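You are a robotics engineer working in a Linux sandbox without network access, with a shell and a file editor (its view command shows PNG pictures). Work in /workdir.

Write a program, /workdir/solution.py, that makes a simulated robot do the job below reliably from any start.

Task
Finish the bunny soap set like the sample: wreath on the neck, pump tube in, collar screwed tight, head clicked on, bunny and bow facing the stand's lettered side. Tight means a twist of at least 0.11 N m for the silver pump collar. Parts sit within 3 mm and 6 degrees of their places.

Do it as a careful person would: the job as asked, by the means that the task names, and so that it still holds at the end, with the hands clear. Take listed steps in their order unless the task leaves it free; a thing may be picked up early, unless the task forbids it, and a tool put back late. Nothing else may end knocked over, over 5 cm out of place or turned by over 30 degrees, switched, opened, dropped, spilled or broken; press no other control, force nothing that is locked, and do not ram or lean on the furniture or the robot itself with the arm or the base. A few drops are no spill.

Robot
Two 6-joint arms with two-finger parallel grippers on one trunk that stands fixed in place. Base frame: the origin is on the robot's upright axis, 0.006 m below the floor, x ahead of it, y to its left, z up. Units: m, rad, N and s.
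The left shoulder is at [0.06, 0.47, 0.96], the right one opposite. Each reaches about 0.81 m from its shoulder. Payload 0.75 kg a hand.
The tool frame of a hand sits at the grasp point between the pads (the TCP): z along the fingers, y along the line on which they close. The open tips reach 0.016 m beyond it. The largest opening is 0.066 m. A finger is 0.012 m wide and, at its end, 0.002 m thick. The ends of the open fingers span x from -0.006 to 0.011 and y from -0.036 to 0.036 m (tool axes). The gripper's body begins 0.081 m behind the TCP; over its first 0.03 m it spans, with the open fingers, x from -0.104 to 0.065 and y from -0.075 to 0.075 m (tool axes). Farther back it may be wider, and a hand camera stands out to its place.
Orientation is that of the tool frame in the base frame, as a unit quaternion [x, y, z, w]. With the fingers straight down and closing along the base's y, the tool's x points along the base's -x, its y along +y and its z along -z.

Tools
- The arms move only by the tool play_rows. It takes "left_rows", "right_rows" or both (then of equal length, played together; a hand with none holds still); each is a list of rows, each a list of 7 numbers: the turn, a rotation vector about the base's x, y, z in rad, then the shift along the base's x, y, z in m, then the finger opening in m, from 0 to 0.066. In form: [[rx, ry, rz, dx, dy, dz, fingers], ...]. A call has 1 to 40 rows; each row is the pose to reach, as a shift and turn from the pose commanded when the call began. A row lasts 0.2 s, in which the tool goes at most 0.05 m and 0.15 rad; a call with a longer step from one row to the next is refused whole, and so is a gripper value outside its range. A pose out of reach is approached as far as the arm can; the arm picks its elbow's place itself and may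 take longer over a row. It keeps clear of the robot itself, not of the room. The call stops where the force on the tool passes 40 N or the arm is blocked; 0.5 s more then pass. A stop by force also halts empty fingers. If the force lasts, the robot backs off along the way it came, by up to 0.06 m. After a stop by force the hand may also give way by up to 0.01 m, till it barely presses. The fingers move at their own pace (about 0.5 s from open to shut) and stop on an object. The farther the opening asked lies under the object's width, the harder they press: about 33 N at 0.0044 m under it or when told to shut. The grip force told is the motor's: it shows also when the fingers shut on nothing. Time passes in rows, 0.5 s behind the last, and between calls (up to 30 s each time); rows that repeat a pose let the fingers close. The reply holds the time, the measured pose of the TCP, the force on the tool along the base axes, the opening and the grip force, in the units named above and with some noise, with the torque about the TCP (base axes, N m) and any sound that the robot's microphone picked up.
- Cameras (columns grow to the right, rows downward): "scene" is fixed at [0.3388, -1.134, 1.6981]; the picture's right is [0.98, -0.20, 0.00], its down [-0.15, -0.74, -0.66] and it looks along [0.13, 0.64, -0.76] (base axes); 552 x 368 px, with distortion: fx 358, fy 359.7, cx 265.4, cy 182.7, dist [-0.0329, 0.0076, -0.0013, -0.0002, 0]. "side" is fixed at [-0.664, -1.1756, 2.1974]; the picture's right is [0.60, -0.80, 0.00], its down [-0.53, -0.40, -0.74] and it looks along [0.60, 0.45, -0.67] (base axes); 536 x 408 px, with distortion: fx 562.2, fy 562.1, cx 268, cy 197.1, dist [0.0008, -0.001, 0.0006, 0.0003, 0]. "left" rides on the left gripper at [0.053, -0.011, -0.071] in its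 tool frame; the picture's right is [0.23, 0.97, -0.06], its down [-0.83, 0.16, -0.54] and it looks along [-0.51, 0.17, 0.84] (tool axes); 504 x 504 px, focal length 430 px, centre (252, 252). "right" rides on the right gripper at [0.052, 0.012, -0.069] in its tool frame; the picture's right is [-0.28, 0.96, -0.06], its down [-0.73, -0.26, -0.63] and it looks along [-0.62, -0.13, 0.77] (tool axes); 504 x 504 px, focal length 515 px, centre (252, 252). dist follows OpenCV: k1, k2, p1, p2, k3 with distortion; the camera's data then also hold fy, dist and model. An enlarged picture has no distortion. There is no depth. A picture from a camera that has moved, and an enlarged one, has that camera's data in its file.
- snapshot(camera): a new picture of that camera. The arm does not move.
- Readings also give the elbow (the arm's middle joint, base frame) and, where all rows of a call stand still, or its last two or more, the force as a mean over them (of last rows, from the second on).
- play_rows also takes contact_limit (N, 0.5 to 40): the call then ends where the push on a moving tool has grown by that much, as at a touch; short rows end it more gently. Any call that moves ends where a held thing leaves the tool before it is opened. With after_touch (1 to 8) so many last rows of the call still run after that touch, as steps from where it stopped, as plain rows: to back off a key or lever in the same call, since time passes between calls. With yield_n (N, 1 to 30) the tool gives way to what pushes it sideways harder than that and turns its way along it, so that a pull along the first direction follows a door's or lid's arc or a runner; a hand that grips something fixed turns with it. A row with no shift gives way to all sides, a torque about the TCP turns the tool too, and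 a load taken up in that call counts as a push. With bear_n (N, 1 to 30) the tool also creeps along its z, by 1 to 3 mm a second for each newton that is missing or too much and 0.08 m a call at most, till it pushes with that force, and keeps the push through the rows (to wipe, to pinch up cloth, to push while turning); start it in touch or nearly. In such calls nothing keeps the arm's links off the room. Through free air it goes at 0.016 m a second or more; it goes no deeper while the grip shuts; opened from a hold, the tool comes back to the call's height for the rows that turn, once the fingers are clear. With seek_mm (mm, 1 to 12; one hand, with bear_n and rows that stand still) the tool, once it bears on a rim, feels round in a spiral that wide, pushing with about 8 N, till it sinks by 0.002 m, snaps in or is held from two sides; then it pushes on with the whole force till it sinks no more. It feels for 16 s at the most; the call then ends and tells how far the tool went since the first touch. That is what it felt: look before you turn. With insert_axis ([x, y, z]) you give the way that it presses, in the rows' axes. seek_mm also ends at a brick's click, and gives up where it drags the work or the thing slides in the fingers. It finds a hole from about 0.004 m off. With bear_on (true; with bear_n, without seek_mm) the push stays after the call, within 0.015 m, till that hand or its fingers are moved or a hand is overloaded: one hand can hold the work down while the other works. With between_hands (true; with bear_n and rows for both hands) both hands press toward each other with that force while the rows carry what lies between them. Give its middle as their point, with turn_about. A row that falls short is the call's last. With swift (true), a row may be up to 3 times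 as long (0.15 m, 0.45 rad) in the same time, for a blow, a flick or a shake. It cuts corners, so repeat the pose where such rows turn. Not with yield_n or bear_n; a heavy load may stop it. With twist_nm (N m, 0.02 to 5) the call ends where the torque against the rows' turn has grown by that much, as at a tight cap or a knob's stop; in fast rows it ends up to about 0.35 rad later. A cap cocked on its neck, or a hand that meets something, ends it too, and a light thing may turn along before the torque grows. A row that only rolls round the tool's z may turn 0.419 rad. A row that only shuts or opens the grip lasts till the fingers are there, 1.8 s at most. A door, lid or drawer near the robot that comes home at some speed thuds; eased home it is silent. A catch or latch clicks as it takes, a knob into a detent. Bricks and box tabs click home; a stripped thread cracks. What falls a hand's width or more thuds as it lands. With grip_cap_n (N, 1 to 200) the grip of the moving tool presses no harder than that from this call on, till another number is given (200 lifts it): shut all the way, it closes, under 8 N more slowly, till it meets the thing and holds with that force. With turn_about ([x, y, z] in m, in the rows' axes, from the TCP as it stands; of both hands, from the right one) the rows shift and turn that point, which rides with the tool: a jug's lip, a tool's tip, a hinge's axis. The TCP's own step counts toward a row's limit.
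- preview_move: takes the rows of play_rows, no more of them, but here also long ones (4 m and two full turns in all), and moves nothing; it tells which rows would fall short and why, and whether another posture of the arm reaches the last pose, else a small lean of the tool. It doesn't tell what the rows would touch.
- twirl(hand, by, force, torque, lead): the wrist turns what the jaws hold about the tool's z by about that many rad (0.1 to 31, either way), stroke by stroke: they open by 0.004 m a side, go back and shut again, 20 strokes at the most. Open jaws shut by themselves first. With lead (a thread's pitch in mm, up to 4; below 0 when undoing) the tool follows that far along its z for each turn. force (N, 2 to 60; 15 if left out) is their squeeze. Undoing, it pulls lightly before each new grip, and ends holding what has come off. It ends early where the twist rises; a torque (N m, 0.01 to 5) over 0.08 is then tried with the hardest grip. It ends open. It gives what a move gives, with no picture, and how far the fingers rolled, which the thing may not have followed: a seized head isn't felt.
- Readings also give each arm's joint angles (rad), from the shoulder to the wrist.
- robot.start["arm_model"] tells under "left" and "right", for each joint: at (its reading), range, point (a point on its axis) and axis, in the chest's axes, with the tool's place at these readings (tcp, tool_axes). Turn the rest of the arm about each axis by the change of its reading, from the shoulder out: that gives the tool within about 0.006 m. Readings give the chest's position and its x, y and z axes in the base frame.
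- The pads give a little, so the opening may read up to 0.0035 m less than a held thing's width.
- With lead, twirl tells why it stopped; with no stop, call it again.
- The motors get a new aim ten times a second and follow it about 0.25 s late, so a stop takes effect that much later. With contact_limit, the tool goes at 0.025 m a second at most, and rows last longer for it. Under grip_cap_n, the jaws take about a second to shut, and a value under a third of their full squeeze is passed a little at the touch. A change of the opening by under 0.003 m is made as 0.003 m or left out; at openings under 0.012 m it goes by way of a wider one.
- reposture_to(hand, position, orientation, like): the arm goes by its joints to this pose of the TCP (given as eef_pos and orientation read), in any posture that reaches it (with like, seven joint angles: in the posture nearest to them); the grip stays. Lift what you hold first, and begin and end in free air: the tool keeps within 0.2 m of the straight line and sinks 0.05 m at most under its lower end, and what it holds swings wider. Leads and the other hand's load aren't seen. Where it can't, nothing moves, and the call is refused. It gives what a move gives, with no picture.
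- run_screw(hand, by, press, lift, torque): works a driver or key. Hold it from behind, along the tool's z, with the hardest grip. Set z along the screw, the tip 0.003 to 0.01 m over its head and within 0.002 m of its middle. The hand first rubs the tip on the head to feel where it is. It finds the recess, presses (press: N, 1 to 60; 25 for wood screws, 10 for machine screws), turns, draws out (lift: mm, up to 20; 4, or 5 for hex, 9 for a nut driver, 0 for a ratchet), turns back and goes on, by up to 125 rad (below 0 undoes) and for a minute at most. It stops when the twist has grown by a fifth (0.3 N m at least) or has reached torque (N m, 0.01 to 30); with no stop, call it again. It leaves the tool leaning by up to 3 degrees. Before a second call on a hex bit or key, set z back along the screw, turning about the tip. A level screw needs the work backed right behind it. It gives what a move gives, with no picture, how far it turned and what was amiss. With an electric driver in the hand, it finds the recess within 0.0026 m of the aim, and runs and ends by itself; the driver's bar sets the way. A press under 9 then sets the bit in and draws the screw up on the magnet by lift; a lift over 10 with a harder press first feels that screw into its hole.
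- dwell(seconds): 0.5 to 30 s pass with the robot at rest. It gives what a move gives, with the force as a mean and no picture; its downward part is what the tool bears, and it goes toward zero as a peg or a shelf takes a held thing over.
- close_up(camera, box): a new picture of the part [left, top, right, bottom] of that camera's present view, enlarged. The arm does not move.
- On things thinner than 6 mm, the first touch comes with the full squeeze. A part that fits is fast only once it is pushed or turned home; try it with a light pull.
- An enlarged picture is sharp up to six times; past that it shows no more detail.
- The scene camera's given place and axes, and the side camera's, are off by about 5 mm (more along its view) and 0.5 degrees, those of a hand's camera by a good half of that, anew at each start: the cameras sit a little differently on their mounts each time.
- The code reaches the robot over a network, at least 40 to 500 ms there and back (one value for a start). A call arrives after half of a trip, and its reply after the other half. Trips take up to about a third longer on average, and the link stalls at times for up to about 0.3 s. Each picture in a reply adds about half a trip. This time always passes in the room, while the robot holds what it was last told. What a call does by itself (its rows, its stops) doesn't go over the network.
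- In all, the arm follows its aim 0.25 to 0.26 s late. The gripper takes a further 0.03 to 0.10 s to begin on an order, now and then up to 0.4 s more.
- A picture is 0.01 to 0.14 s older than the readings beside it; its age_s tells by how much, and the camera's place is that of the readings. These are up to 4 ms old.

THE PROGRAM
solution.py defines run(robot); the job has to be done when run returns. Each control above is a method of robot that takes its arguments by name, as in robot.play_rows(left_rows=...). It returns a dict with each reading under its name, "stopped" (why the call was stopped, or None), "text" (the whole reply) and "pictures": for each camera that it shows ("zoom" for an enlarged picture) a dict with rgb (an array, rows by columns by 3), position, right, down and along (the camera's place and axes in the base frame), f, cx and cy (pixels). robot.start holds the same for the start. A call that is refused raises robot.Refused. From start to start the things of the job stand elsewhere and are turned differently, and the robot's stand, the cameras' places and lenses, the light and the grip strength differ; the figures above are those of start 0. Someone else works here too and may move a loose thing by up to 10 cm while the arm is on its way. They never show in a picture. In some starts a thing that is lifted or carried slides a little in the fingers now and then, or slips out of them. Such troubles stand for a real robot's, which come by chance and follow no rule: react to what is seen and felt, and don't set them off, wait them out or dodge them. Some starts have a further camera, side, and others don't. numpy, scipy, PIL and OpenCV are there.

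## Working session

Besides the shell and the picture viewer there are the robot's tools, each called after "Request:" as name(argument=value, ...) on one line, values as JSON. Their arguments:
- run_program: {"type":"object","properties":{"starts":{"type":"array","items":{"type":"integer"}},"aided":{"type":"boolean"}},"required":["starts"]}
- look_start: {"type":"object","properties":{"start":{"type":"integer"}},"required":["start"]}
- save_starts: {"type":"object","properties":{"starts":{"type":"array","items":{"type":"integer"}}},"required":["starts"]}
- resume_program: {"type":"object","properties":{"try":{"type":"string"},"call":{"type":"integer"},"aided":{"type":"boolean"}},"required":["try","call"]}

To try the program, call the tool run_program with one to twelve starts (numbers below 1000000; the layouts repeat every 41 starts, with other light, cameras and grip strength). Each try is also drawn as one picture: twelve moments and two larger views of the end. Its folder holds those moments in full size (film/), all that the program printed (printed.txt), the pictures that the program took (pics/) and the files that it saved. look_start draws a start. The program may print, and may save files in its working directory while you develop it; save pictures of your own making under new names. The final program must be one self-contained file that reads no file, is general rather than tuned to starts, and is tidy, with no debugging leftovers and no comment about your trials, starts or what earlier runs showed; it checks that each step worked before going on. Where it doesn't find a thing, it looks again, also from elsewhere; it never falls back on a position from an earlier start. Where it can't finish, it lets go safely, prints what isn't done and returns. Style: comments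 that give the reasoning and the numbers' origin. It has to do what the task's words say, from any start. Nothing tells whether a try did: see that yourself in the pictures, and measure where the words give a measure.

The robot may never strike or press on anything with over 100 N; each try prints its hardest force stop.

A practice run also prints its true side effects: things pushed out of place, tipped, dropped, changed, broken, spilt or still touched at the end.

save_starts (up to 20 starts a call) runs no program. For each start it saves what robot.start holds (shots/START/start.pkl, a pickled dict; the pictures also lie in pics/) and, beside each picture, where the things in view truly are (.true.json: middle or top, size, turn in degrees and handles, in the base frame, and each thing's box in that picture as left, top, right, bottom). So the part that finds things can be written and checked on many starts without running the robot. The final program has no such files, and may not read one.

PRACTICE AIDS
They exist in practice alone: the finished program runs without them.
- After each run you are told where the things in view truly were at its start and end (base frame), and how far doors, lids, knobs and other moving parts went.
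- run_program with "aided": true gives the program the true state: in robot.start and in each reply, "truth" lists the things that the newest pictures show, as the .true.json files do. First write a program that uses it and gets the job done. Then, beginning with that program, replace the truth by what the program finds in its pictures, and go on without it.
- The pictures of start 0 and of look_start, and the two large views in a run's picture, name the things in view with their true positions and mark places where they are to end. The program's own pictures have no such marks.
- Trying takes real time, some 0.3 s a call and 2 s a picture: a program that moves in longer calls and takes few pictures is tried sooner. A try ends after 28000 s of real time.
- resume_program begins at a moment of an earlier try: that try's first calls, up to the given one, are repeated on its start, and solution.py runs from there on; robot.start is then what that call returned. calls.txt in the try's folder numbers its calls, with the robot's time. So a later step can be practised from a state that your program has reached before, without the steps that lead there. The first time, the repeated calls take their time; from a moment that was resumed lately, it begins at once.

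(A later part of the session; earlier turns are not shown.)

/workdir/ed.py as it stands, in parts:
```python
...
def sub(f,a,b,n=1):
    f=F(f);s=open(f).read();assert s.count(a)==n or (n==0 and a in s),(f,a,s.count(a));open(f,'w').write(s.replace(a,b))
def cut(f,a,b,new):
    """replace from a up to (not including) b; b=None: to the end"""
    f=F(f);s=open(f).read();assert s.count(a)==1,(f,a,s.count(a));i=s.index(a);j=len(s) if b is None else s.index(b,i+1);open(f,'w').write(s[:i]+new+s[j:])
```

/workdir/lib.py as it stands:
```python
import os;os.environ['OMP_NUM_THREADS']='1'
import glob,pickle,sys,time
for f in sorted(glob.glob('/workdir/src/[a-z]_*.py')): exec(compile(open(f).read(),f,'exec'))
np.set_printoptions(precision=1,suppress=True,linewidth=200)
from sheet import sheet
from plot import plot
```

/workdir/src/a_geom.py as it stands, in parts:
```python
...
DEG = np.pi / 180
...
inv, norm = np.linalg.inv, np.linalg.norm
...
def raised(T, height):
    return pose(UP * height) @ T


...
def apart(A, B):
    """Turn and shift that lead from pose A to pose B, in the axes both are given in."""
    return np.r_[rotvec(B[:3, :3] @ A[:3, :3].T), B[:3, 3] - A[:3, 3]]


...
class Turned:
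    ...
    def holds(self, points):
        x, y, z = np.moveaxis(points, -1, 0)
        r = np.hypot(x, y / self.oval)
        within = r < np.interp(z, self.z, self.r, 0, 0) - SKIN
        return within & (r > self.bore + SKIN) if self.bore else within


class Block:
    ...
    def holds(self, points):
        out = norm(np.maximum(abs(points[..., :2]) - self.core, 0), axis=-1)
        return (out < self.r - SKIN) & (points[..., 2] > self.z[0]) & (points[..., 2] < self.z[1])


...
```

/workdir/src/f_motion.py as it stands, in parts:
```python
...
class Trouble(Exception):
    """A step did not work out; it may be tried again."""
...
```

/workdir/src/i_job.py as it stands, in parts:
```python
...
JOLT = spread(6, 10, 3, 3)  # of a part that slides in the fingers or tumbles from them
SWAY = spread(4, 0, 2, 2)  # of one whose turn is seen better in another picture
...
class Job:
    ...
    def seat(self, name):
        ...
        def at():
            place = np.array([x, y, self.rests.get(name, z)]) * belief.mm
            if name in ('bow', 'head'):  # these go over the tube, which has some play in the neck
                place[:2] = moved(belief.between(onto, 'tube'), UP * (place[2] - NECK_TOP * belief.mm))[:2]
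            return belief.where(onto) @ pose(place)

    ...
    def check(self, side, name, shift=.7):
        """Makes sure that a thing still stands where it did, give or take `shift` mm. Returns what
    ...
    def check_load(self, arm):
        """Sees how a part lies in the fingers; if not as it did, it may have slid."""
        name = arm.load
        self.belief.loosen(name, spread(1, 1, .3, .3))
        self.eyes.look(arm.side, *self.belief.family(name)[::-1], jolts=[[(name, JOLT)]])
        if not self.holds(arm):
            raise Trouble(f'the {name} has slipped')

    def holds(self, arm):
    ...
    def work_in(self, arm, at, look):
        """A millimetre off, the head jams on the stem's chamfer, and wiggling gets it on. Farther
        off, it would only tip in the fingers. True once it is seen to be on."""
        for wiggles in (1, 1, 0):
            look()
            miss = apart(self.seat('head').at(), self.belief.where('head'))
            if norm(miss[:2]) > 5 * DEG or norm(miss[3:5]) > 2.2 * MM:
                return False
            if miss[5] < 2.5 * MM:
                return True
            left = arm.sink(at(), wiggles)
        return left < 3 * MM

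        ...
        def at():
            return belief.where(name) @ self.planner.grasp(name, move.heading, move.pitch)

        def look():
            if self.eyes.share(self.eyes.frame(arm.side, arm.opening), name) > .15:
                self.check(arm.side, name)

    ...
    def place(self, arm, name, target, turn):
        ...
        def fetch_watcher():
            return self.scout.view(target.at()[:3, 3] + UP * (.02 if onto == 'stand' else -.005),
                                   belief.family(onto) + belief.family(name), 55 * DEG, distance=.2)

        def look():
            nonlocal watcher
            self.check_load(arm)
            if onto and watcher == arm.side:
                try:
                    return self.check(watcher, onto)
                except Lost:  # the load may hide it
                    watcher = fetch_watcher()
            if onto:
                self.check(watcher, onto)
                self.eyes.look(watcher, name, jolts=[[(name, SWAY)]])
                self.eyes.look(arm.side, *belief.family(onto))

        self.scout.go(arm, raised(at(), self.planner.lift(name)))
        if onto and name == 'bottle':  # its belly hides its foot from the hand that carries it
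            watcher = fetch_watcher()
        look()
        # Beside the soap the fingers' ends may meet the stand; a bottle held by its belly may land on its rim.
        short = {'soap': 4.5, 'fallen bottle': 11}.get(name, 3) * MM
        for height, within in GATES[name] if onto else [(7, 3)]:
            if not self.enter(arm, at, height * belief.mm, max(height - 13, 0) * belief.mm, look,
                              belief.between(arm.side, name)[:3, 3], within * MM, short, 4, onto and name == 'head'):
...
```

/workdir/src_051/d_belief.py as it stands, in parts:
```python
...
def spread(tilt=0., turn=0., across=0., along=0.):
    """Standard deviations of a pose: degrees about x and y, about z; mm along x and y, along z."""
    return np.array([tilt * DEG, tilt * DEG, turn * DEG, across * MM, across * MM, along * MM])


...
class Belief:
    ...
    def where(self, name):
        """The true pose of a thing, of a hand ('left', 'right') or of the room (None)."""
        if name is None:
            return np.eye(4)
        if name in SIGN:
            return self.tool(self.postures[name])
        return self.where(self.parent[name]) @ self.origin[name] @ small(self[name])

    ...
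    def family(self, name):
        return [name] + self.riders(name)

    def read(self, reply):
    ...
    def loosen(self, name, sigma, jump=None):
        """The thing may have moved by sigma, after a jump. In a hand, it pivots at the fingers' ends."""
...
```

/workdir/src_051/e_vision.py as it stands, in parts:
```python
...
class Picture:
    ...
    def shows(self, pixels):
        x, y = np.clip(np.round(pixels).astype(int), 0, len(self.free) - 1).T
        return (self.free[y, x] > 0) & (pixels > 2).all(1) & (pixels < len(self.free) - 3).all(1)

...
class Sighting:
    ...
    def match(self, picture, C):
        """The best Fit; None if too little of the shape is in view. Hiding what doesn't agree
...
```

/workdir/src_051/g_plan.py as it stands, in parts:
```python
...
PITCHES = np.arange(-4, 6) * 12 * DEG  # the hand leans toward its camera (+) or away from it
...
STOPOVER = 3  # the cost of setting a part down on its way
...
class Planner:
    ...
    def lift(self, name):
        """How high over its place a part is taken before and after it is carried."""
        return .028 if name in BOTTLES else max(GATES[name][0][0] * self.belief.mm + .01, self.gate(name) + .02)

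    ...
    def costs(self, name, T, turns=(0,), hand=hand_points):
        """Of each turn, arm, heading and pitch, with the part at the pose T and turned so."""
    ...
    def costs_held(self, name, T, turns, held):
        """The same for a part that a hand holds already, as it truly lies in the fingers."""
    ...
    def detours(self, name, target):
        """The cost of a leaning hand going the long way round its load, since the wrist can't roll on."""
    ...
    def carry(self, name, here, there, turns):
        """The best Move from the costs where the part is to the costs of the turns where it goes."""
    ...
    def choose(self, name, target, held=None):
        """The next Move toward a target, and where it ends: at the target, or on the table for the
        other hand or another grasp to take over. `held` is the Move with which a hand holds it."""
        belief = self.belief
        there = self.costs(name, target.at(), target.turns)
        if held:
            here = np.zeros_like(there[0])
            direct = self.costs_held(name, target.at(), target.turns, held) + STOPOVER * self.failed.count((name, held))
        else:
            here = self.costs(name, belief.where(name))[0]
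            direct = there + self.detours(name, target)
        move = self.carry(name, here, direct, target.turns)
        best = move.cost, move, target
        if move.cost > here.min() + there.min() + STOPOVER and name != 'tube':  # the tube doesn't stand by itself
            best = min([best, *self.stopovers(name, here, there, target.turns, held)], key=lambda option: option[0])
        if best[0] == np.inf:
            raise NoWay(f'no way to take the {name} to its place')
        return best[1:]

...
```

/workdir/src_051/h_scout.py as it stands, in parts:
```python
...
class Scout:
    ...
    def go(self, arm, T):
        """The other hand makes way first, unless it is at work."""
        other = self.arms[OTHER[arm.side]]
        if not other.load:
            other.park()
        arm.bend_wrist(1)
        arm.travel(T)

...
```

```bash
cd /workdir; cat dev.py; cat y3.py; cat src/d_belief.py
```

```text
# ---- development harness ----
import pickle, time, traceback, os
np.set_printoptions(precision=1, suppress=True, linewidth=200)
DEV = dict(n=0, log=[], fits=[], f=None)
def say(*a):
    if DEV['f'] is None: DEV['f'] = open('dev.txt', 'w')
    print(DEV['n'], *a, file=DEV['f'], flush=True)
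class Spy:
    def __init__(s, r): s.r = r; s.start = r.start; s.Refused = r.Refused
    def __getattr__(s, name):
        def f(**k):
            r = getattr(s.r, name)(**k); DEV['n'] += 1
            DEV['log'].append((name, k, {a: b for a, b in r.items() if a != 'pictures' or DEV['n'] < 45}))
            if 'truth' in r and r['truth']: DEV['truth'] = r['truth']
            if 'left_eef_pos' in r:
                h = DEV['h'] = k.get('hand') or ('left' if 'left_rows' in k else 'right' if 'right_rows' in k else DEV.get('h', 'left'))
                extra = {a: b for a, b in r.items() if not a.startswith(('left_', 'right_', 'chest')) and 'allow a turn' not in a and not a.startswith(('stopped in', 'head pan')) and a not in ('text', 'pictures', 'time', 'truth') and b is not None}
                say('!' if extra or name != 'play_rows' else '.', h[0], np.array(r[h + '_eef_pos']) * 1e3, 'F', *np.round(r[h + '_contact_force']).astype(int), 'T', r[h + '_wrist_torque'][2], 'o', round(r[h + '_opening'] * 1e3, 1), round(r[h + '_gripper_force']), {a: b for a, b in k.items() if 'rows' not in a} or '', extra or '')
            return r
        return f
_match = Sighting.match
def _m(s, p, C):
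    r = _match(s, p, C); name = next((n for n in SHAPES if SHAPES[n] is s.shape), 'other')
    if not DEV.get('quiet'):
        if r: say('fit', name, f'{r[0]:.2f} chi {r.change @ inv(C) @ r.change:.0f} {norm(r.change[:3]) / DEG:.1f}d {norm(r.change[3:6]) * 1e3:.1f}mm')
        o = s.outline(200, r.change) if r else s.outline(200)
        if not hasattr(p, 'jpg'): p.jpg = cv2.imencode('.jpg', np.uint8(np.clip(p.rgb[:, :, ::-1], 0, 255)), [1, 80])[1]
        DEV['fits'].append((DEV['n'], name, r and r[0], p.jpg, s.project(p, o)[0], s.project(p, o, r.change)[0] if r else None))
    return r
Sighting.match = _m
def true_poses(truth, B):
    O = {}
    for t in truth:
        nm = {'set': 'sample'}.get(t['name'].split()[-1], t['name'].split()[-1])
        if nm in BULK and t['name'] not in ('soap dispenser bottle', 'paint bottle'):
            O[nm] = pose(np.r_[t['centre'][:2], B.table], [0, 0, t['yaw'] * DEG]) @ pose(np.array({'head': [-14.75, 0, 0], 'bow': [0, 3.4, 0], 'tube': [0, 0, 120]}.get(nm, [0, 0, 0])) * B.mm)
    return O
def tell(*names):
    for t in DEV.get('truth', []):
        if t['name'].split()[-1] in names and t['name'] not in ('soap dispenser bottle', 'paint bottle'): say('   TRUE', *[v for k, v in t.items() if k != 'size'])
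def checkpoint(job, tag):
    say('CHECKPOINT', tag)
    plain = lambda o: {k: v for k, v in vars(o).items() if k not in ('robot', 'belief', 'postures', 'eyes', 'arms', 'scout', 'planner', 'held', 'failed', 'steps')}
    pickle.dump(dict(n=DEV['n'], B=plain(job.belief), arms={s: plain(a) for s, a in job.arms.items()}, start=job.robot.start, job=plain(job), planner=plain(job.planner), scout=plain(job.scout)), open(f'cp_{tag}.pkl', 'wb'))
def restore(robot, path, cls):
    d = pickle.load(open(path, 'rb')); now = robot.start; robot.start = d['start']; job = cls(robot); DEV['n'] = d['n']
    vars(job.belief).update(d['B'])
    if 'fallen bottle' not in job.belief.slots: job.belief.add('fallen bottle', spread()); job.belief.forget('fallen bottle')
    vars(job).update(d['job']); vars(job.planner).update(d['planner']); vars(job.scout).update(d['scout'])
    job.planner.field = job.planner.field or (ConvexHull(job.belief.ground) if len(job.belief.ground) else None)
    if 'left_eef_pos' not in now: now = robot.dwell(seconds=.5)
    job.belief.postures = {s: Posture(now, s) for s in SIGN}
    for s, a in job.arms.items(): vars(a).update(d['arms'][s])
    return job
def brief(a):
    if isinstance(a, Arm): return a.side
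    if isinstance(a, Move): return f'{a.side}/h{a.heading * 15}/p{PITCHES[a.pitch] / DEG:.0f}/t{a.turn * 15}/c{a.cost:.1f}'
    if isinstance(a, Target): return a.onto or str(a.at()[:2, 3] * 1e3)
    if isinstance(a, (float, np.floating)): return f'{a:.4g}'
    if isinstance(a, (tuple, list)): return '(' + ' '.join(map(brief, a)) + ')'
    if isinstance(a, np.ndarray): return str((a[:3, 3] if a.ndim == 2 else a) * 1e3)
    return '' if callable(a) else str(a)
def trace(cls, *names, before=True):
    for n in names:
        def w(s, *a, _f=getattr(cls, n), _n=n, **k):
            if before: say('>', _n, brief(a))
            r = _f(s, *a, **k)
            if not before: say('<', _n, brief(a), '=', brief(r))
            return r
        setattr(cls, n, w)
trace(Job, 'grasp', 'inspect', 'place', 'release', 'hold_bottle', 'stroke', 'recover'); trace(Job, 'error', before=False); trace(Planner, 'choose', 'bench', before=False)
_tw = Planner.twist
def _t2(s, a):
    m = _tw(s, a); say('twist', round(a / DEG), m.side, m.heading * 15, round(PITCHES[m.pitch] / DEG), round(m.turn / DEG), round(m.cost, 1)); return m
Planner.twist = _t2
trace(Arm, 'sink', before=False)
_trim, _glide, _sink = Arm.trim, Arm.glide, Arm.sink
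def lat(s, goal): return norm(apart(s.pose @ pose(DEV['pt']), goal @ pose(DEV['pt']))[3:5]) * 1e3
def _t(s, goal, point=TIPS, *a):
    DEV['pt'] = point; n = DEV['n']; e = lat(s, goal); r = _trim(s, goal, point, *a); say(f'trim {e:.1f} {DEV["n"] - n} {lat(s, goal):.1f} q3 {s.q[2]:.2f}'); return r
def _g(s, goal, *a, **k):
    r = _glide(s, goal, *a, **k)
    if k.get('step') == .003: say(f'step {lat(s, goal):.1f} {(s.pose[2, 3] - goal[2, 3]) * 1e3:.1f}')
    return r
Arm.trim, Arm.glide = _t, _g
_seek = Scout.seek
def _s(s, name, *a):
    DEV['quiet'] = True; r = _seek(s, name, *a); DEV['quiet'] = False; say('seek', name, r, brief(s.belief.where(name)), round(yaw_of(s.belief.where(name)) / DEG)); return r
Scout.seek = _s
trace(Eyes, 'bunny', before=False); trace(Scout, 'view', before=False)
def short(t):
    nm = {'set': 'sample'}.get(t['name'].split()[-1], t['name'].split()[-1])
    return nm if nm in BULK and t['name'] not in ('soap dispenser bottle', 'paint bottle') else None
_attempt = Job.attempt
def _a(s, title, step):
    checkpoint(s, title.replace(' ', '_').replace("'", '')[:14]); r = _attempt(s, title, step)
    say('DONE' if r else 'FAILED', title, *[(short(t), *t['centre'][:2], t['foot_top_z'][0], t['yaw'], t['tilt']) for t in DEV.get('truth', []) if short(t) and (short(t) in title or short(t) == 'bottle')])
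    return r
Job.attempt = _a
def _pot(self, name, T, sigma):
    height = (T[2, 3] - self.table) / self.mm
    self.put(name, None, lambda: pose((*T[:2, 3], self.table + height * self.mm), T[:3, :3]), sigma)
Belief.put_on_table = _pot
def aided_survey(job):
    job.scout.seen = {s: {'stand', 'fingers'} for s in SIGN}
    job.scout.missing = set()
    B = job.belief
    for n, T in true_poses(job.robot.start['truth'], B).items():
        B.put_on_table(n, T, spread(2 * (n == 'tube'), 2, 1, 2 * (n == 'tube'))); B.ground = np.vstack([B.ground, moved(T, bulk_points(n) * B.mm)[:, :2]])
    for h in ('right', 'left'):
        arm = job.arms[h]; P = np.array([.4, -SIGN[h] * .1, .78]); job.arms[OTHER[h]].park()
        for dy, pitch in ((0, -.1), (-.7 * SIGN[h], .05)):
            eye = B.mount(h)[:3, 3]; arm.travel(pose(P) @ leaning(arm.heading(P) + dy, pitch) @ pose(-eye - unit(TIPS - eye) * .38)); p = job.eyes.take(h); job.eyes.measure_fingers(p)
            for n in SHAPES: job.eyes.measure(p, n)
            for n in ('stand', 'bottle', 'tube'): job.eyes.look(h, n)
def harness(main):
    def run(robot):
        t = time.time(); c = time.process_time()
        try: main(Spy(robot))
        except BaseException: say(traceback.format_exc()); print(''.join(l for l in traceback.format_exc().splitlines(True) if '^^' not in l)[-600:])
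        pickle.dump(dict(start=robot.start, log=DEV['log']), open('log.pkl', 'wb')); pickle.dump(DEV['fits'], open('fits.pkl', 'wb'))
        say('wall', time.time() - t, 'cpu', time.process_time() - c, 'MB', __import__('resource').getrusage(0).ru_maxrss // 1024)
    return run
@harness
def run(robot):
    job = Job(robot); job.run()
    if robot.start.get('truth'):
        robot.snapshot(camera='scene')
        try: job.eyes.take(job.scout.view(job.belief.where('bottle')[:3, 3] + UP * .09, list(SEARCH), 50 * DEG, distance=.25))
        except Trouble: pass
        tell(*SEATS, 'stand')


# ----------------------------------------------------------------------------------------------
# Where everything is: one Kalman filter for the things, the table and the arms' own errors
# ----------------------------------------------------------------------------------------------

def spread(tilt=0., turn=0., across=0., along=0.):
    """Standard deviations of a pose: degrees about x and y, about z; mm along x and y, along z."""
    return np.array([tilt * DEG, tilt * DEG, turn * DEG, across * MM, across * MM, along * MM])


def small(step):
    return pose(step[3:], step[:3])


class Belief:
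    """The fits have about 1 mm of play, while the hands lie millimetres and degrees from their
    readings. So each arm gets a shifted base, joint offsets, a shifted camera and a `flex` that
    fades as it moves on; every picture of a known part corrects these along with the part."""

    FLEX = spread(.07, .07, .25, .3)
    WORK = pose((.3, 0, .9))  # the base's error is counted about the middle of the work

    def __init__(self, start):
        self.x, self.P = np.zeros(0), np.zeros((0, 0))
        self.slots, self.parent, self.origin = {}, {}, {}
        self.ground = np.zeros((0, 2))  # outlines where parts have stood: between them is free table
        self.postures = {side: Posture(start, side) for side in SIGN}
        self.mounts = {side: inv(self.postures[side].read) @ camera_pose(start['pictures'][side])
                       for side in SIGN}
        self.add('size', [.05], 1.)
        self.add('table', [.008], .76)
        for side in SIGN:
            self.add(side + ' base', spread(.6, .5, 5, 5))
            self.add(side + ' joints', [.015, .015, .02, .045, .045, .045])
            self.add(side + ' mount', spread(.2, .2, 3, 6))
            self.add(side + ' flex', self.FLEX)
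        for name in SHAPES:
            self.add(name, spread())
            self.forget(name)

    def __getitem__(self, name):
        return self.x[self.slots[name]]

    def add(self, name, sigma, value=0.):
        self.slots[name] = slice(len(self.x), len(self.x) + len(sigma))
        self.x = np.r_[self.x, np.full(len(sigma), value)]
        self.P = block_diag(self.P, np.diag(np.square(sigma)))

    @property
    def mm(self):
        """Metres per nominal millimetre of the parts."""
        return self['size'][0] * MM

    @property
    def table(self):
        return self['table'][0]

    def up(self, height):
        return pose(UP * height * self.mm)

    def base(self, side):
        return self.WORK @ small(self[side + ' base']) @ pose(-self.WORK[:3, 3])

    def tool(self, posture):
        side = posture.side
        return (self.base(side) @ forward(side, posture.q + self[side + ' joints']) @ posture.finer
                @ small(self[side + ' flex']))

    def mount(self, side):
        return self.mounts[side] @ small(self[side + ' mount'])

    def camera(self, posture):
        return self.tool(posture) @ self.mount(posture.side)

    def where(self, name):
        """The true pose of a thing, of a hand ('left', 'right') or of the room (None)."""
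        if name is None:
            return np.eye(4)
        if name in SIGN:
            return self.tool(self.postures[name])
        return self.where(self.parent[name]) @ self.origin[name] @ small(self[name])

    def between(self, frame, name):
        return inv(self.where(frame)) @ self.where(name)

    def riders(self, name):
        """All that rides on a thing or in a hand."""
        direct = [other for other, parent in self.parent.items() if parent == name]
        return direct + [rider for other in direct for rider in self.riders(other)]

    def family(self, name):
        return [name] + self.riders(name)

    def read(self, reply):
        for side in SIGN:
            before, self.postures[side] = self.postures[side], Posture(reply, side)
            keep = np.exp(-norm((self.postures[side].q - before.q) * [1, 1, 1, 1, 1, .4]))
            slot = self.slots[side + ' flex']
            self.x[slot] *= keep
            self.P[slot] *= keep
            self.P[:, slot] *= keep
            self.P[slot, slot] += np.diag(self.FLEX ** 2) * (1 - keep ** 2)

    def save(self):
        return self.x.copy(), self.P.copy(), dict(self.parent), dict(self.origin)

    def restore(self, state):
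        self.x, self.P, self.parent, self.origin = (entry.copy() for entry in state)

    def slope(self, function):
        """How function() changes with the state."""
        value, x, columns = function(), self.x, []
        for step in np.eye(len(x)) * 1e-6:
            self.x = x + step
            columns.append((function() - value) / 1e-6)
        self.x = x
        return np.transpose(columns)

    def put(self, name, parent, function, sigma=spread()):
        """From now on `name` rides on `parent`, at the pose function(), give or take sigma."""
        T, slot = function(), self.slots[name]
        F = np.eye(len(self.x))
        F[slot] = self.slope(lambda: apart(np.eye(4), inv(T) @ function()))
        self.P = F @ self.P @ F.T
        self.x[slot], self.parent[name], self.origin[name] = 0, parent, T
        self.loosen(name, sigma)

    def hand_over(self, name, parent, sigma=spread()):
        self.put(name, parent, lambda: self.between(parent, name), sigma)

    def stand_on_table(self, name):
        self.put(name, None, lambda: pose((*self.where(name)[:2, 3], self.table), UP * yaw_of(self.where(name))),
                 spread(0, 3, 2, 0))

    def turn_axes(self, name, angle, staying):
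        """A round thing's front turns out to lie elsewhere. Some riders stay as they were seen."""
        for rider in staying:
            self.put(rider, name, lambda: about_z(-angle) @ self.between(name, rider))
        self.loosen(name, spread(), about_z(angle))

    def loosen(self, name, sigma, jump=None):
        """The thing may have moved by sigma, after a jump. In a hand, it pivots at the fingers' ends."""
        parent, slot, G = self.parent.get(name), self.slots[name], np.eye(6)
        if jump is not None:
            self.put(name, parent, lambda: self.between(parent, name) @ jump)
        if parent in SIGN:
            G[3:, :3] = np.cross(np.eye(3), moved(self.between(name, parent), TIPS))
        self.P[slot, slot] += G * np.square(sigma) @ G.T

    def forget(self, name):
        """What has not been found is kept behind the robot, where it is in nobody's way or view."""
        self.put(name, None, lambda: pose((-2, 0, 2)))

    def correct(self, slope, before, change, after):
        """Something with this slope and the covariance `before` was found off by `change`, and is
        now known with the covariance `after`."""
        gain = np.linalg.solve(before, slope @ self.P).T
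        self.x = self.x + gain @ change
        self.P = self.P - gain @ (before - after) @ gain.T
        self.P = (self.P + self.P.T) / 2
```

```bash
cd /workdir; cat jl.py | head -30; cat > jo.py <<'E'
import sys,re,glob
from collections import Counter
tot=Counter(); 
for d in sys.argv[1:]:
    try: L=open(d+'/dev.txt').read().splitlines()
    except: continue
    held=None; g=''
    for i,l in enumerate(L[:-1]):
        m=re.match(r'\d+ > grasp \((\w+) (.+?) \w+/(h\S+)/t',l)
        if m: held=m[2]; g=m[1][0]+m[3]; lifted=False
        if 'grip_cap_n' in l: lifted=True
        if '> release' in l or '> recover' in l: held=None
        a=re.match(r'(\d+) fit (\w+) (\S+) chi (\d+) (\S+)d (\S+)mm',l); b=re.match(r'(\d+) fit (\w+) (\S+) chi (\d+) (\S+)d (\S+)mm',L[i+1])
        if held and lifted and a and b and a[1]==b[1] and a[2]==b[2]==held and not re.match(a[1]+' fit',L[i-1]) :
            tot[held]+=1
            if float(b[3])>max(float(a[3]),.35)+.06 and held=='head': print(d[5:],g,a[1],held,a[3],a[5],'|',b[3],b[5],b[6])
print(tot)
E
python3 jo.py runs/039_* runs/040_* runs/044_* runs/051_* runs/056_* runs/036_*; grep -h "> grasp (.* head " runs/0{39,40,44,51,56,36}_*/dev.txt | sed 's/.*head //; s/\/t.*//' | sort | uniq -c | paste -sd' '
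```

```text
from lib import *
def series(run,h):
    L=pickle.load(open(run+'/log.pkl','rb'));p=Posture(L['start'],h);C=pose(p.read[:3,3]+UP*.005,DOWN[:3,:3]);out=[]
    for n,(nm,k,r) in enumerate(L['log']):
        if 'left_eef_pos' not in r: continue
        p=Posture(r,h);b=np.sign(p.q[4])
        if nm=='reposture_to' and k['hand']==h: C=pose(k['position'],Rotation.from_quat(k['orientation']).as_matrix())
        if h+'_rows' not in k: continue
        path=[inverse(h,stepped(C,np.array(w[:6])),b) for w in k[h+'_rows']];C=stepped(C,np.array(k[h+'_rows'][-1][:6]))
        if r['stopped']: C=p.read;path=[inverse(h,C,b)]
        out.append((n+1,path,inverse(h,p.read,b),p))
    return out
if __name__=='__main__':
    S=series(sys.argv[1],sys.argv[2]);f=lambda v:' '.join(f'{x*1e3:5.1f}' for x in v[:5])
    for a,b in zip(S,S[1:]):
        if int(sys.argv[3])<=b[0]<=int(sys.argv[4]): print(b[0],len(b[1]),'dcmd',f(b[1][-1]-a[1][-1]),'| dq',f(b[2]-a[2]),'| lead',f(b[1][-1]-b[2]))
039_start164 lh165/p48 421 head 0.52 5.0 | 0.59 8.8 1.0
039_start164 lh165/p48 424 head 0.52 0.3 | 0.59 9.6 3.7
039_start164 lh165/p48 433 head 0.43 1.3 | 0.56 7.5 1.4
040_start181 rh15/p-36 392 head 0.57 3.3 | 0.79 12.7 3.2
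040_start181 lh345/p0 416 head 0.66 1.6 | 0.77 7.3 1.9
044_start63 lh165/p0 343 head 0.51 0.3 | 0.66 6.9 0.6
051_start217 lh165/p0 402 head 0.62 0.7 | 0.74 4.4 0.1
056_start205 lh195/p48 523 head 0.55 0.3 | 0.64 12.4 1.4
056_start205 lh195/p48 532 head 0.49 0.1 | 0.69 11.5 3.4
056_start205 lh195/p48 548 head 0.47 1.2 | 0.56 12.5 2.3
056_start205 lh195/p48 554 head 0.51 0.9 | 0.62 14.3 1.9
036_start132 lh345/p12 431 head 0.17 0.4 | 0.65 13.7 1.0
036_start134 lh195/p48 448 head 0.46 0.9 | 0.57 12.7 3.5
036_start141 lh345/p0 395 head 0.59 1.7 | 0.65 6.6 1.6
Counter({'head': 225, 'bow': 216, 'collar': 208, 'tube': 202, 'soap': 164, 'wreath': 147, 'bottle': 88})
      6 left/h0/p0       4 left/h0/p12       1 left/h15/p-12       1 left/h15/p0       1 left/h15/p12       2 left/h15/p24       1 left/h165/p-12       6 left/h165/p0       2 left/h165/p12       1 left/h165/p48       3 left/h180/p0       3 left/h180/p24       1 left/h195/p-12       1 left/h195/p0       2 left/h195/p48       4 left/h345/p-12       3 left/h345/p0       8 left/h345/p12       1 right/h0/p0       1 right/h15/p-36       4 right/h15/p0       2 right/h165/p0       2 right/h195/p-24       5 right/h195/p0       1 right/h195/p12       1 right/h195/p36       2 right/h345/p0
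```

```bash
cd /workdir; cat ed.py; sed -i "s/if float(b\[3\])>max(float(a\[3\]),.35)+.06 and held=='head'/if max(float(b[3]),float(a[3]))<.5 and held=='head'/" jo.py; python3 jo.py runs/039_* runs/040_* runs/044_* runs/051_* runs/056_* runs/036_*;  sed -i "s/if max(float(b\[3\]),float(a\[3\]))<.5 and held=='head'/if float(b[3])>max(float(a[3]),.35)+.06 and held!='head' and float(b[5])>4/" jo.py; python3 jo.py runs/039_* runs/040_* runs/044_* runs/051_* runs/056_* runs/036_*; for p in wreath tube collar bow soap bottle; do echo $p; grep -h "> grasp (.* $p " runs/0{39,40,44,51,56,36}_*/dev.txt | sed 's/.*\/p/p/; s/\/t.*//' | sort | uniq -c | paste -sd' '; done
```

```text
import glob
def F(f): return glob.glob(f'/workdir/src/{f}_*.py')[0] if len(f)==1 else f
def sub(f,a,b,n=1):
    f=F(f);s=open(f).read();assert s.count(a)==n or (n==0 and a in s),(f,a,s.count(a));open(f,'w').write(s.replace(a,b))
def cut(f,a,b,new):
    """replace from a up to (not including) b; b=None: to the end"""
    f=F(f);s=open(f).read();assert s.count(a)==1,(f,a,s.count(a));i=s.index(a);j=len(s) if b is None else s.index(b,i+1);open(f,'w').write(s[:i]+new+s[j:])
039_start164 lh165/p48 429 head 0.28 0.3 | 0.39 7.7 2.0
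039_start164 lh165/p48 435 head 0.26 0.3 | 0.28 2.0 1.6
039_start165 lh15/p24 372 head 0.48 0.2 | 0.48 0.3 0.5
056_start205 lh195/p48 528 head 0.08 0.2 | 0.10 5.2 1.6
056_start205 lh195/p48 534 head 0.15 1.0 | 0.16 5.7 1.2
056_start205 lh195/p48 550 head 0.13 0.5 | 0.22 8.4 1.6
056_start205 lh195/p48 556 head 0.03 0.4 | 0.14 5.9 3.9
056_start205 lh195/p48 570 head 0.31 1.9 | 0.41 10.9 5.9
056_start205 lh195/p48 572 head 0.06 0.3 | 0.13 5.9 3.4
056_start205 lh195/p48 576 head 0.36 1.1 | 0.38 1.8 2.5
056_start205 lh195/p48 578 head 0.03 0.3 | 0.15 7.7 7.1
056_start205 lh195/p48 592 head 0.26 1.5 | 0.35 26.0 7.1
056_start205 lh195/p48 594 head 0.01 0.5 | 0.21 6.0 6.9
056_start206 lh15/p24 388 head 0.46 0.2 | 0.49 5.3 2.2
Counter({'head': 225, 'bow': 216, 'collar': 208, 'tube': 202, 'soap': 164, 'wreath': 147, 'bottle': 88})
040_start181 rh165/p0 70 wreath 0.46 1.0 | 0.71 6.7 0.9
044_start66 lh285/p0 209 collar 0.50 2.7 | 0.79 10.6 2.4
051_start210 lh150/p-12 70 wreath 0.49 2.7 | 0.59 4.3 1.6
051_start216 lh30/p36 108 wreath 0.33 1.6 | 0.53 5.7 1.0
051_start231 lh270/p12 573 soap 0.62 1.5 | 0.81 7.9 4.7
056_start206 lh90/p0 341 bow 0.52 0.8 | 0.74 5.6 0.3
056_start207 lh300/p0 66 wreath 0.43 1.2 | 0.64 5.2 0.8
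056_start209 lh270/p0 299 bow 0.57 1.3 | 0.68 7.4 0.1
036_start136 lh15/p0 87 wreath 0.55 2.3 | 0.64 4.1 0.2
036_start141 lh270/p0 98 wreath 0.53 1.5 | 0.72 4.6 2.0
036_start141 lh90/p-24 352 bow 0.52 1.4 | 0.80 12.5 1.0
Counter({'head': 225, 'bow': 216, 'collar': 208, 'tube': 202, 'soap': 164, 'wreath': 147, 'bottle': 88})
wreath
      3 p-12       1 p-24       1 p-36      21 p0      19 p12       6 p24       2 p36       3 p48
tube
      9 p-12       3 p-24      28 p0       3 p12       3 p24
collar
      1 p-12       2 p-24      17 p0      14 p12      10 p24       5 p36
bow
      3 p-12       1 p-24       3 p-36      31 p0       8 p12       6 p24       8 p36
soap
      4 p-12       4 p-24       3 p-36      11 p0      10 p12      19 p24      10 p36       1 p48
bottle
     16 p-12       8 p-24       2 p-36      46 p0       8 p12       5 p24       3 p36       2 p48       2 p60
```

```bash
cd /workdir; cat > /tmp/e.py <<'E'
from ed import *
cut('g',"        there = self.costs(name, target.at(), target.turns)\n","        best = move.cost, move, target",
'''        # Seen from the side, the mirror-like head shows so few edges that its tilt is misjudged.
        unsure = 3 * STOPOVER * (abs(PITCHES) > 30 * DEG) * ((name, target.onto) == ('head', 'bottle'))
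        there = self.costs(name, target.at(), target.turns) + unsure
        if held:
            here = np.zeros_like(there[0])
            direct = self.costs_held(name, target.at(), target.turns, held) + unsure
            direct += STOPOVER * self.failed.count((name, held))
        else:
            here = self.costs(name, belief.where(name))[0]
            direct = there + self.detours(name, target)
        move = self.carry(name, here, direct, target.turns)
''')
sub('i','''        """Sees how a part lies in the fingers; if not as it did, it may have slid."""
        name = arm.load
        self.belief.loosen(name, spread(1, 1, .3, .3))
        self.eyes.look(arm.side, *self.belief.family(name)[::-1], jolts=[[(name, JOLT)]])
        if not self.holds(arm):
            raise Trouble(f'the {name} has slipped')
''','''        """Sees how a part lies in the fingers; if not as it did, it may have slid. True if it shows."""
        name = arm.load
        self.belief.loosen(name, spread(1, 1, .3, .3))
        seen = self.eyes.look(arm.side, *self.belief.family(name)[::-1], jolts=[[(name, JOLT)]])
        if not self.holds(arm):
            raise Trouble(f'the {name} has slipped')
        return name in seen
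''')
sub('i','''            look()
            miss = apart(self.seat('head').at(), self.belief.where('head'))
            if norm(miss[:2]) > 5 * DEG or''','''            seen = look()
            miss = apart(self.seat('head').at(), self.belief.where('head'))
            if not seen or norm(miss[:2]) > 5 * DEG or''')
cut('i',"            nonlocal watcher\n","        self.scout.go(arm, raised(at(), self.planner.lift(name)))",
'''            nonlocal watcher
            seen = self.check_load(arm)
            if onto and watcher == arm.side:
                try:
                    self.check(watcher, onto)
                except Lost:  # the load may hide it
                    watcher = fetch_watcher()
            if watcher != arm.side:
                self.check(watcher, onto)
                self.eyes.look(watcher, name, jolts=[[(name, SWAY)]])
                self.eyes.look(arm.side, *belief.family(onto))
            return seen

''')
E
PYTHONPATH=. python3 /tmp/e.py; cat src/f_motion.py
```

```text
# ----------------------------------------------------------------------------------------------
# Moving the arms
# ----------------------------------------------------------------------------------------------

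WIDEST = .066
DOWN = pose(turn=np.diag([-1., 1., -1.]))  # fingers down, the camera on the -x side
PLATFORM = (.18, .84)  # x and z of the edge of the robot's platform, as preview_move tells it


class Trouble(Exception):
    """A step did not work out; it may be tried again."""


class NoWay(Trouble):
    """The arms can't do that as things stand; nothing has moved."""


class Lost(Trouble):
    """A thing is not where it was."""

    def __init__(self, name):
        super().__init__(f'the {name} is not to be seen where it should be')
        self.name = name


def lattice(*spans, pitch=14):
    """Points on the surface of a box, from three (low, high) spans in mm."""
    grids = [np.linspace(a, b, int(abs(b - a) / pitch) + 2) for a, b in spans]
    return [p for p in itertools.product(*grids) if any(v in span for v, span in zip(p, spans))]


# Rail, motor and wrist, the bracket on one side and the camera on the other, in the tool's axes.
HAND_BODY = MM * np.vstack([lattice((-20, 32), (-75, 75), (-108, -81), pitch=18),
                            lattice((-30, 30), (-30, 30), (-230, -108), pitch=31),
                            lattice((-110, -35), (-24, 24), (-140, -96), pitch=26),
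                            lattice((42, 67), (-24, 24), (-92, -64), pitch=17)])


def hand_points(opening):
    fingers = [finger(side, opening, z) for side in (-1, 1) for z in (16, 10, 3, -5, -14, -25, -36)]
    roots = [lattice((-23, 35), (side * (opening / MM / 2 + 6), side * (opening / MM / 2 + 24)), (-97, -46),
                     pitch=20) for side in (-1, 1)]
    return np.vstack([np.vstack(fingers + roots) * MM, HAND_BODY])


def bulk_points(name):
    return np.vstack([rounded(half_x, half_y, r, z)[:-1:3] + (x, y, 0)
                      for x, y, half_x, half_y, r, bottom, top in BULK[name]
                      for z in np.linspace(bottom, top, int((top - bottom) / 20) + 2)])


def outside(hull, points):
    """How far points lie outside a convex outline on the table."""
    return (points[:, :2] @ hull.equations[:, :2].T + hull.equations[:, 2]).max(1)


class Obstacles:
    """All that one arm has to keep clear of, as it stands now; `alone` if the other will make way."""

    def __init__(self, belief, side, ignore=(), alone=False):
        self.side, self.mm, self.table = side, belief.mm, belief.table
        skipped = {*ignore, *belief.riders(side)}
        boxes = [(inv(belief.where(name)), box) for name in belief.parent if name not in skipped
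                 for box in BULK[name]]
        boxes.append((np.eye(4), np.array([0, 0, PLATFORM[0], .6, .01, 0, PLATFORM[1]]) / self.mm))
        self.back, self.boxes = (np.array(column, float) for column in zip(*boxes))
        self.known = ConvexHull(np.vstack([belief.ground, [(0, -.6), (0, .6), (.18, -.5), (.18, .5)]]))
        other = belief.postures[OTHER[side]]
        self.other = KDTree([SHOULDER[other.side]] if alone else np.vstack(
            [moved(belief.tool(other), hand_points(other.opening)), self.forearm(other.side, other.q)]))

    @staticmethod
    def forearm(side, q):
        elbow, wrist, _ = links(side, q)
        across = unit(np.cross(wrist - elbow, UP))
        return np.vstack([np.linspace(elbow, wrist, 10) + .04 * out for out in (-UP, across, -across)])

    def distances(self, points):
        """From each box to each point."""
        local = (points @ self.back[:, :3, :3].transpose(0, 2, 1) + self.back[:, None, :3, 3]) / self.mm
        x, y, half_x, half_y, r, bottom, top = self.boxes.T[..., None]
        out = np.hypot(np.maximum(abs(local[..., 0] - x) - half_x + r, 0),
                       np.maximum(abs(local[..., 1] - y) - half_y + r, 0)) - r
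        over = np.maximum(bottom - local[..., 2], local[..., 2] - top)
        gaps = np.hypot(np.maximum(out, 0), np.maximum(over, 0)) + np.minimum(np.maximum(out, over), 0)
        return gaps * self.mm

    def gaps(self, T, q, points):
        """From the hand's points (tool axes) and the forearm to all that is near. The table only
        counts for the hand's body, since the fingers work right on it."""
        read = moved(forward(self.side, q), points)  # by which the robot keeps clear of itself
        to_body = norm(np.maximum(read[:, ::2] - PLATFORM, 0), axis=1).min() - 2 * MM
        points = np.vstack([moved(T, points), self.forearm(self.side, q)])
        to_arm = self.other.query(points, distance_upper_bound=.1)[0].min() - .025  # the robot's own margin
        to_table = moved(T, HAND_BODY)[:, 2].min() - self.table
        # Craft supplies stand round the parts. They count as a bank that rises at 45 degrees to
        # 0.14 m; as it is only a guess, a hand may dip into it if there is no other way.
        bank = np.minimum(outside(self.known, points) - .012, .14)
        to_bank = np.min(points[:, 2] - self.table - bank, where=bank > 0, initial=1)
        return np.r_[self.distances(points).min(1), to_body, to_arm, to_table, max(to_bank, to_bank / 6) + .006]


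def line(A, B, axis=UP, laps=0, step=.012, turn=.1):
    """Poses from A (left out) to B. The tool's `axis` swings the short way while the tool twists
    round it, the short way or with a lap more or less."""
    a, b = A[:3, :3] @ axis, B[:3, :3] @ axis
    twist = rotvec((swing(a, b) @ A[:3, :3]).T @ B[:3, :3]) @ axis + 2 * np.pi * laps
    swung, shift = rotvec(swing(a, b)), B[:3, 3] - A[:3, 3]
    count = int(max(norm(shift) / step, np.hypot(twist, norm(swung)) / turn)) + 1
    return [pose(A[:3, 3] + shift * t, rot(swung * t) @ A[:3, :3] @ rot(axis * twist * t))
            for t in np.arange(1, count + 1) / count]


class Router:
    """Finds an arm's way to a pose: short, but shy of things and of the table. A way is a list of
    legs, and a leg a row of joint angles about 12 mm apart."""

    def __init__(self, arm, goal):
        belief = arm.belief
        self.arm, self.start, self.goal, self.slack = arm, arm.pose, goal, arm.slack
        self.obstacles, self.points = Obstacles(belief, arm.side), arm.points()
        self.errors = belief.base(arm.side), belief[arm.side + ' joints'], small(belief[arm.side + ' flex'])
        self.load = arm.load
        self.upright = belief.between(arm.side, self.load)[:3, 2] if self.load else UP  # in the tool's axes
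        self.ends = arm.q, arm.reaches(goal, .12)
        if self.ends[1] is None or self.judge(self.ends[1])[0] < MM:
            raise NoWay(f'the {arm.side} arm can\'t get there')
        self.least = min(4 * MM, *(self.judge(q)[0] - MM for q in self.ends))

    def judge(self, q):
        """The gap round the arm at these angles, and their cost. A load stays upright; the bottle
        is brittle, so it also stays low, and goes round tall things rather than over them."""
        base, offsets, flex = self.errors
        T = base @ forward(self.arm.side, q + offsets) @ flex
        height = moved(T, self.points)[:, 2].min() - self.obstacles.table
        gap = min(self.obstacles.gaps(T, q, self.points).min(), height)
        cost = 1 + 150 * np.exp(-max(gap, 0) / (4.5 * MM)) + 30 * (1 - T[2, :3] @ self.upright) * bool(self.load)
        return gap, cost + min((height / .04) ** 6, 30) * (self.load in BOTTLES)

    def rated(self, way, before, limit=np.inf):
        """The cost of a way from the angles `before` on, and its legs as rows of (angles, gap)."""
        legs, total = [], 0
        for leg in way:
            legs.append([])
            for q in leg:
                if q is None or (excess(q) > self.slack).any() or abs(q - before).max() > .6:
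                    return np.inf, None
                gap, cost = self.judge(q)
                total, before = total + cost, q
                if gap < self.least or total > limit:
                    return np.inf, None
                legs[-1].append((q, gap))
        return total, legs

    def plain(self, axis):
        """Up, across and down, twisting round the tool's `axis`; and round by the shoulder, where
        the arm is too short to rise, or to take a leaning hand round its load."""
        arm, start, goal, shoulder = self.arm, self.start, self.goal, SHOULDER[self.arm.side]
        inward = unit((2 * shoulder - start[:3, 3] - goal[:3, 3]) * [1, 1, 0])
        bends = np.array([(0, 0, 0), (-.07, 0, 0), (.07, 0, 0)] + [inward * .1, inward * .2] * bool(self.load))

        def over(T, height):
            T = raised(T, max(height - T[2, 3], 0))
            outward = unit((T[:3, 3] - shoulder) * [1, 1, 0])
            shifted = (pose(outward * d) @ T for d in (0, -.015, -.03, -.05, -.08, .03, .06))
            return next((S for S in shifted if arm.reaches(S, .06) is not None), T)

        low, high = sorted([start[2, 3], goal[2, 3]])
        for height in [low, high, high + .01, *np.arange(high + .02, self.obstacles.table + .4, .025)]:
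            A, B = over(start, height), over(goal, height)
            up, down = line(start, A), line(B, goal)
            for laps in (0, -1, 1):
                across = line(A, B, axis, laps)
                bows = np.sin(np.linspace(0, np.pi, len(across) + 1)[1:])
                for bend in bends:
                    legs = up, (pose(bend * k) @ T for k, T in zip(bows, across)), down
                    yield len(up + across + down), [map(arm.solve, leg) for leg in legs]

    def swerving(self):
        """By the joints, over the freest of many postures drawn by lot near either end."""
        def leg(a, b):
            return np.linspace(a, b, int(norm((b - a) * [50, 50, 40, 17, 17, 10])) + 2)[1:]

        def freest(end):
            draws = end + np.random.default_rng(0).standard_normal((200, 6)) * np.linspace(.05, .3, 200)[:, None]
            options = [self.rated([leg(end, q)], end) for q in draws]
            options = [(cost - 5000 * min(legs[0][-1][1], .05), legs[0][-1][0]) for cost, legs in options if legs]
            return [end] + [q for _, q in sorted(options, key=lambda option: option[0])[:8]]

        for a, b in itertools.product(*map(freest, self.ends)):
            way = leg(self.ends[0], a), leg(a, b), leg(b, self.ends[1])
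            yield sum(map(len, way)), way

    def best(self):
        best = np.inf, None
        for ways in (self.plain(self.upright), self.swerving()):
            for length, way in ways:
                if length < best[0]:
                    best = min(best, self.rated(way, self.ends[0], best[0]), key=lambda option: option[0])
            if best[1]:
                return best[1]
        raise NoWay(f'no free way for the {self.arm.side} arm')


class Arm:
    """Takes true poses, and makes up for what the soft joints fall short by."""

    # Friction lets a joint stand still while its command turns round and crosses twice this
    # angle. These are the low ends of the range, so that making up for it doesn't overshoot.
    PLAY = np.array([.3, 10, 6, 2.5, 2.5, 1.5]) * 1e-3
    STIFFNESS = np.array([130, 200, 180, 35, 55, 7.])  # N m/rad, from force readings against lead
    # Joint angles in the free air before the chest, with the wrist bent down and bent up.
    FLIP = {1: np.array([1.2, -.1, 1.9, 0, 1.3, 0]), -1: np.array([1.2, 0, 2.1, 0, -.6, 0])}

    def __init__(self, robot, belief, side):
        self.robot, self.belief, self.side = robot, belief, side
        self.opening = WIDEST
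        self.aim = self.q  # what the joints are told
        self.way = np.zeros(6)  # where in its play each joint is, -1 to 1

    @property
    def posture(self):
        return self.belief.postures[self.side]

    @property
    def pose(self):
        return self.belief.where(self.side)

    @property
    def bent(self):
        return 1 if self.posture.q[4] >= 0 else -1

    @property
    def q(self):
        q = inverse(self.side, self.posture.read, self.bent)
        return self.posture.q if q is None else q

    @property
    def bias(self):
        """How far the joints' commands lead them, apart from the play."""
        return self.aim - self.q - self.PLAY * self.way

    @property
    def slack(self):
        """What a move may take of the joints' margins on its way: all, or what is taken already."""
        return np.maximum(.15, excess(self.q) + .05)

    @property
    def load(self):
        return next(iter(self.belief.riders(self.side)), None)

    def solve(self, T, bent=None):
        """The joint readings at which the tool truly has the pose T; None if it is too far."""
        belief, side = self.belief, self.side
        q = inverse(side, inv(belief.base(side)) @ T @ small(-belief[side + ' flex']), bent or self.bent)
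        return None if q is None else q - belief[side + ' joints']

    def reaches(self, T, slack=0., bent=None):
        """Like solve, within the joints' ranges and `slack` of their margins."""
        q = self.solve(T, bent)
        return q if q is not None and (excess(q) <= slack).all() else None

    def call(self, control, **arguments):
        reply = getattr(self.robot, control)(**arguments)
        self.belief.read(reply)
        return reply

    def send(self, targets, bias=None, **options):
        """Plays joint targets, a row each. A given bias replaces the present one, which is how a
        push is taken back."""
        bias, previous, poses = self.bias if bias is None else bias, self.q, [forward(self.side, self.aim)]
        for q in targets:
            self.way, previous = np.clip(self.way + (q - previous) / .0025, -1, 1), q
            self.aim = q + bias + self.PLAY * self.way
            poses += line(poses[-1], forward(self.side, self.aim), step=.045, turn=.145)
        for k in range(0, len(poses) - 1, 40):
            rows = [[*apart(poses[k], T).round(6).tolist(), float(self.opening)] for T in poses[k + 1:k + 41]]
            reply = self.call('play_rows', **{self.side + '_rows': rows}, **options)
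            miss = apart(self.posture.read, poses[k + len(rows)])
            fell_short = 'out of reach' in reply['text'] and (norm(miss[:3]) > .08 or norm(miss[3:]) > .02)
            if reply['stopped'] or fell_short:
                self.aim, self.way = self.q, np.zeros(6)  # the command is now the reading
                if 'torque grew' in str(reply['stopped']):
                    break
                raise Trouble(reply['stopped'] or f'the {self.side} arm fell short')
        return reply

    def fingers(self, opening, **options):
        self.opening = float(np.clip(opening, 0, WIDEST))
        return self.send([self.q] * 3, **options)

    def glide(self, goal, step=.008, **options):
        """Straight to a pose near by."""
        targets = [self.reaches(T, self.slack) for T in line(self.pose, goal, step=step)]
        if any(q is None for q in targets):
            raise NoWay(f'out of the {self.side} arm\'s reach')
        return self.send(targets, **options)

    def trim(self, goal, point=TIPS, within=.5 * MM, tries=6):
        """Brings a point of the tool over its place, using the waist and the wrist alone: the
        shoulder and the elbow carry the arm and stick too much for steps under a millimetre."""
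        for _ in range(tries):
            q, at = self.q, pose(point)
            error = apart(self.pose @ at, goal @ at)
            if norm(error[3:5]) < within and abs(error[2]) < .02:
                return True
            J = arm_jacobian(self.side, q)
            J[3:] += np.cross(J[:3].T, self.pose[:3, :3] @ point).T
            J[:, 1:3] = 0
            weights = 1 / np.array([.015, .015, .01, .2 * MM, .2 * MM, 2 * MM])
            self.send([q + .7 * np.linalg.lstsq(J * weights[:, None], error * weights, rcond=None)[0]])
        return False

    def sink(self, goal, wiggles=0):
        """Straight down to a pose, or until something bears the hand with 5 N more than the joints'
        friction does, even after so many wiggles. Returns the height that is left."""
        free, friction = self.bias, np.clip(self.posture.force[2], 2, 5)
        for _ in range(12 + 2 * wiggles):
            left, push = self.pose[2, 3] - goal[2, 3], self.posture.force[2] - friction
            if left < .7 * MM or push > 5 and (left < 2 * MM or not wiggles):
                break
            if push > 5:
                self.wiggle()
                wiggles -= 1
            else:
                self.glide(raised(goal, max(left - 7 * MM, 0)), step=.003)
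        if push > 3:
            self.send([self.q], free)
        return left

    def wiggle(self, radius=1.2 * MM):
        """The wrist takes the fingers' ends round a small circle, which lets a chamfer slide."""
        angles, tilt = np.arange(13) * 45 * DEG, radius / (HAND + TIPS[2])
        circle = np.outer(np.cos(angles) / np.sin(self.q[4]), np.eye(6)[3]) + np.outer(np.sin(angles), np.eye(6)[4])
        self.send([*(self.q + tilt * circle), self.q, self.q])

    def press(self, newtons, over=None):
        """Pushes down harder by that much, without the soft wrist bending away; and, if it has
        crept aside, most of the way back over the given pose."""
        q = self.q
        if over is not None:
            q = q + .7 * (self.solve(raised(over, self.pose[2, 3] - over[2, 3])) - self.solve(self.pose))
        return self.send([q] * 2, self.bias - newtons * arm_jacobian(self.side, self.q)[5] / self.STIFFNESS)

    def roll(self, angle, step=.14, lead=0., **options):
        """Turns about the tool's own axis, sinking by `lead` for each full turn."""
        sinking = (self.solve(raised(self.pose, -lead)) - self.solve(self.pose)) / (2 * np.pi)
        change = (sinking + SIGN[self.side] * np.eye(6)[5]) * angle
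        return self.send(np.linspace(self.q, self.q + change, int(abs(angle) / step) + 2)[1:], **options)

    def points(self):
        """The hand and its load, in the tool's axes."""
        belief = self.belief
        return np.vstack([hand_points(self.posture.opening)] + [
            moved(belief.between(self.side, name), bulk_points(name) * belief.mm)
            for name in belief.riders(self.side)])

    def travel(self, goal):
        """Each leg is a call of its own, so that no corner is cut; fast only where there is room."""
        for leg in Router(self, goal).best():
            if abs(leg[-1][0] - self.q).max() < .004:
                continue
            targets = [self.q]
            for (q, gap), (following, _) in zip(leg, leg[1:]):
                step = apart(forward(self.side, targets[-1]), forward(self.side, following))
                if norm(step[3:]) > min(gap, .037) or norm(step[:3]) > .13:
                    targets.append(q)
            self.send(targets[1:] + [leg[-1][0]] * 2)

    def bend_wrist(self, bent):
        """A level hand at table height needs the wrist bent up (-1); all else has it bent down."""
        if self.bent != bent:
            self.travel(forward(self.side, self.FLIP[self.bent]))
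            T = forward(self.side, self.FLIP[bent])
            self.call('reposture_to', hand=self.side, position=T[:3, 3].tolist(),
                      orientation=Rotation.from_matrix(T[:3, :3]).as_quat().tolist(),
                      like=np.insert(self.FLIP[bent], 2, 0).tolist())
            self.aim, self.way = self.FLIP[bent], np.zeros(6)

    def heading(self, place):
        return np.arctan2(*(place - SHOULDER[self.side])[1::-1])

    def park(self):
        """Out of the other arm's way, with a load upright if that can be."""
        place = np.array([.33, -SIGN[self.side] * .36, self.belief.table + (.38 if self.load else .29)])
        self.bend_wrist(1)
        if norm(self.pose[:3, 3] - place) > .04:
            turns = sorted(np.arange(-3, 3.1, .5), key=abs) if self.load else []
            upright = (pose(place, rot(UP * turn) @ self.pose[:3, :3]) for turn in turns)
            self.travel(next((T for T in upright if self.reaches(T) is not None),
                             pose(place) @ about_z(self.heading(place)) @ DOWN))
```

```bash
cd /workdir; cat m3.sh b.sh fin.sh; export OMP_NUM_THREADS=1; time ./m3.sh 1000 1011 2>&1 | tail -30 | cut -c1-220
```

```text
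#!/bin/bash
# m3.sh from to : only the seeds with troubles are listed
seq $1 $2 | xargs -n 4 -P 2 python3 mock3.py > /tmp/m3.txt 2>&1; grep -v "ok [0-9]*s$" /tmp/m3.txt | sort -n | cut -c1-260; echo "ok $(grep -c ' ok ' /tmp/m3.txt) fail $(grep -c FAIL /tmp/m3.txt)"
#!/bin/bash
cat src/[a-z]_*.py dev.py ${1:-y1.py} > solution.py && python3 -m py_compile solution.py
#!/bin/bash
cat src/[a-z]_*.py > solution.py && python3 -m py_compile solution.py && md5sum solution.py
1001 L2 ok 58s x311 | collar:out of right arm's reach@_g>glide x2;
1009 L10 ok 29s x328 | SW-bend_wrist x1;
1011 L12 ok 50s x385 | soap:out of right arm's reach@_g>glide x1;
ok 12 fail 0
real	6m1.852s
user	9m2.120s
sys	0m0.461s
```

```bash
cd /workdir; ./b.sh y3.py; df -h /workdir | tail -1
```

```text
/dev/vda        252G   18G   64G  22% /
```

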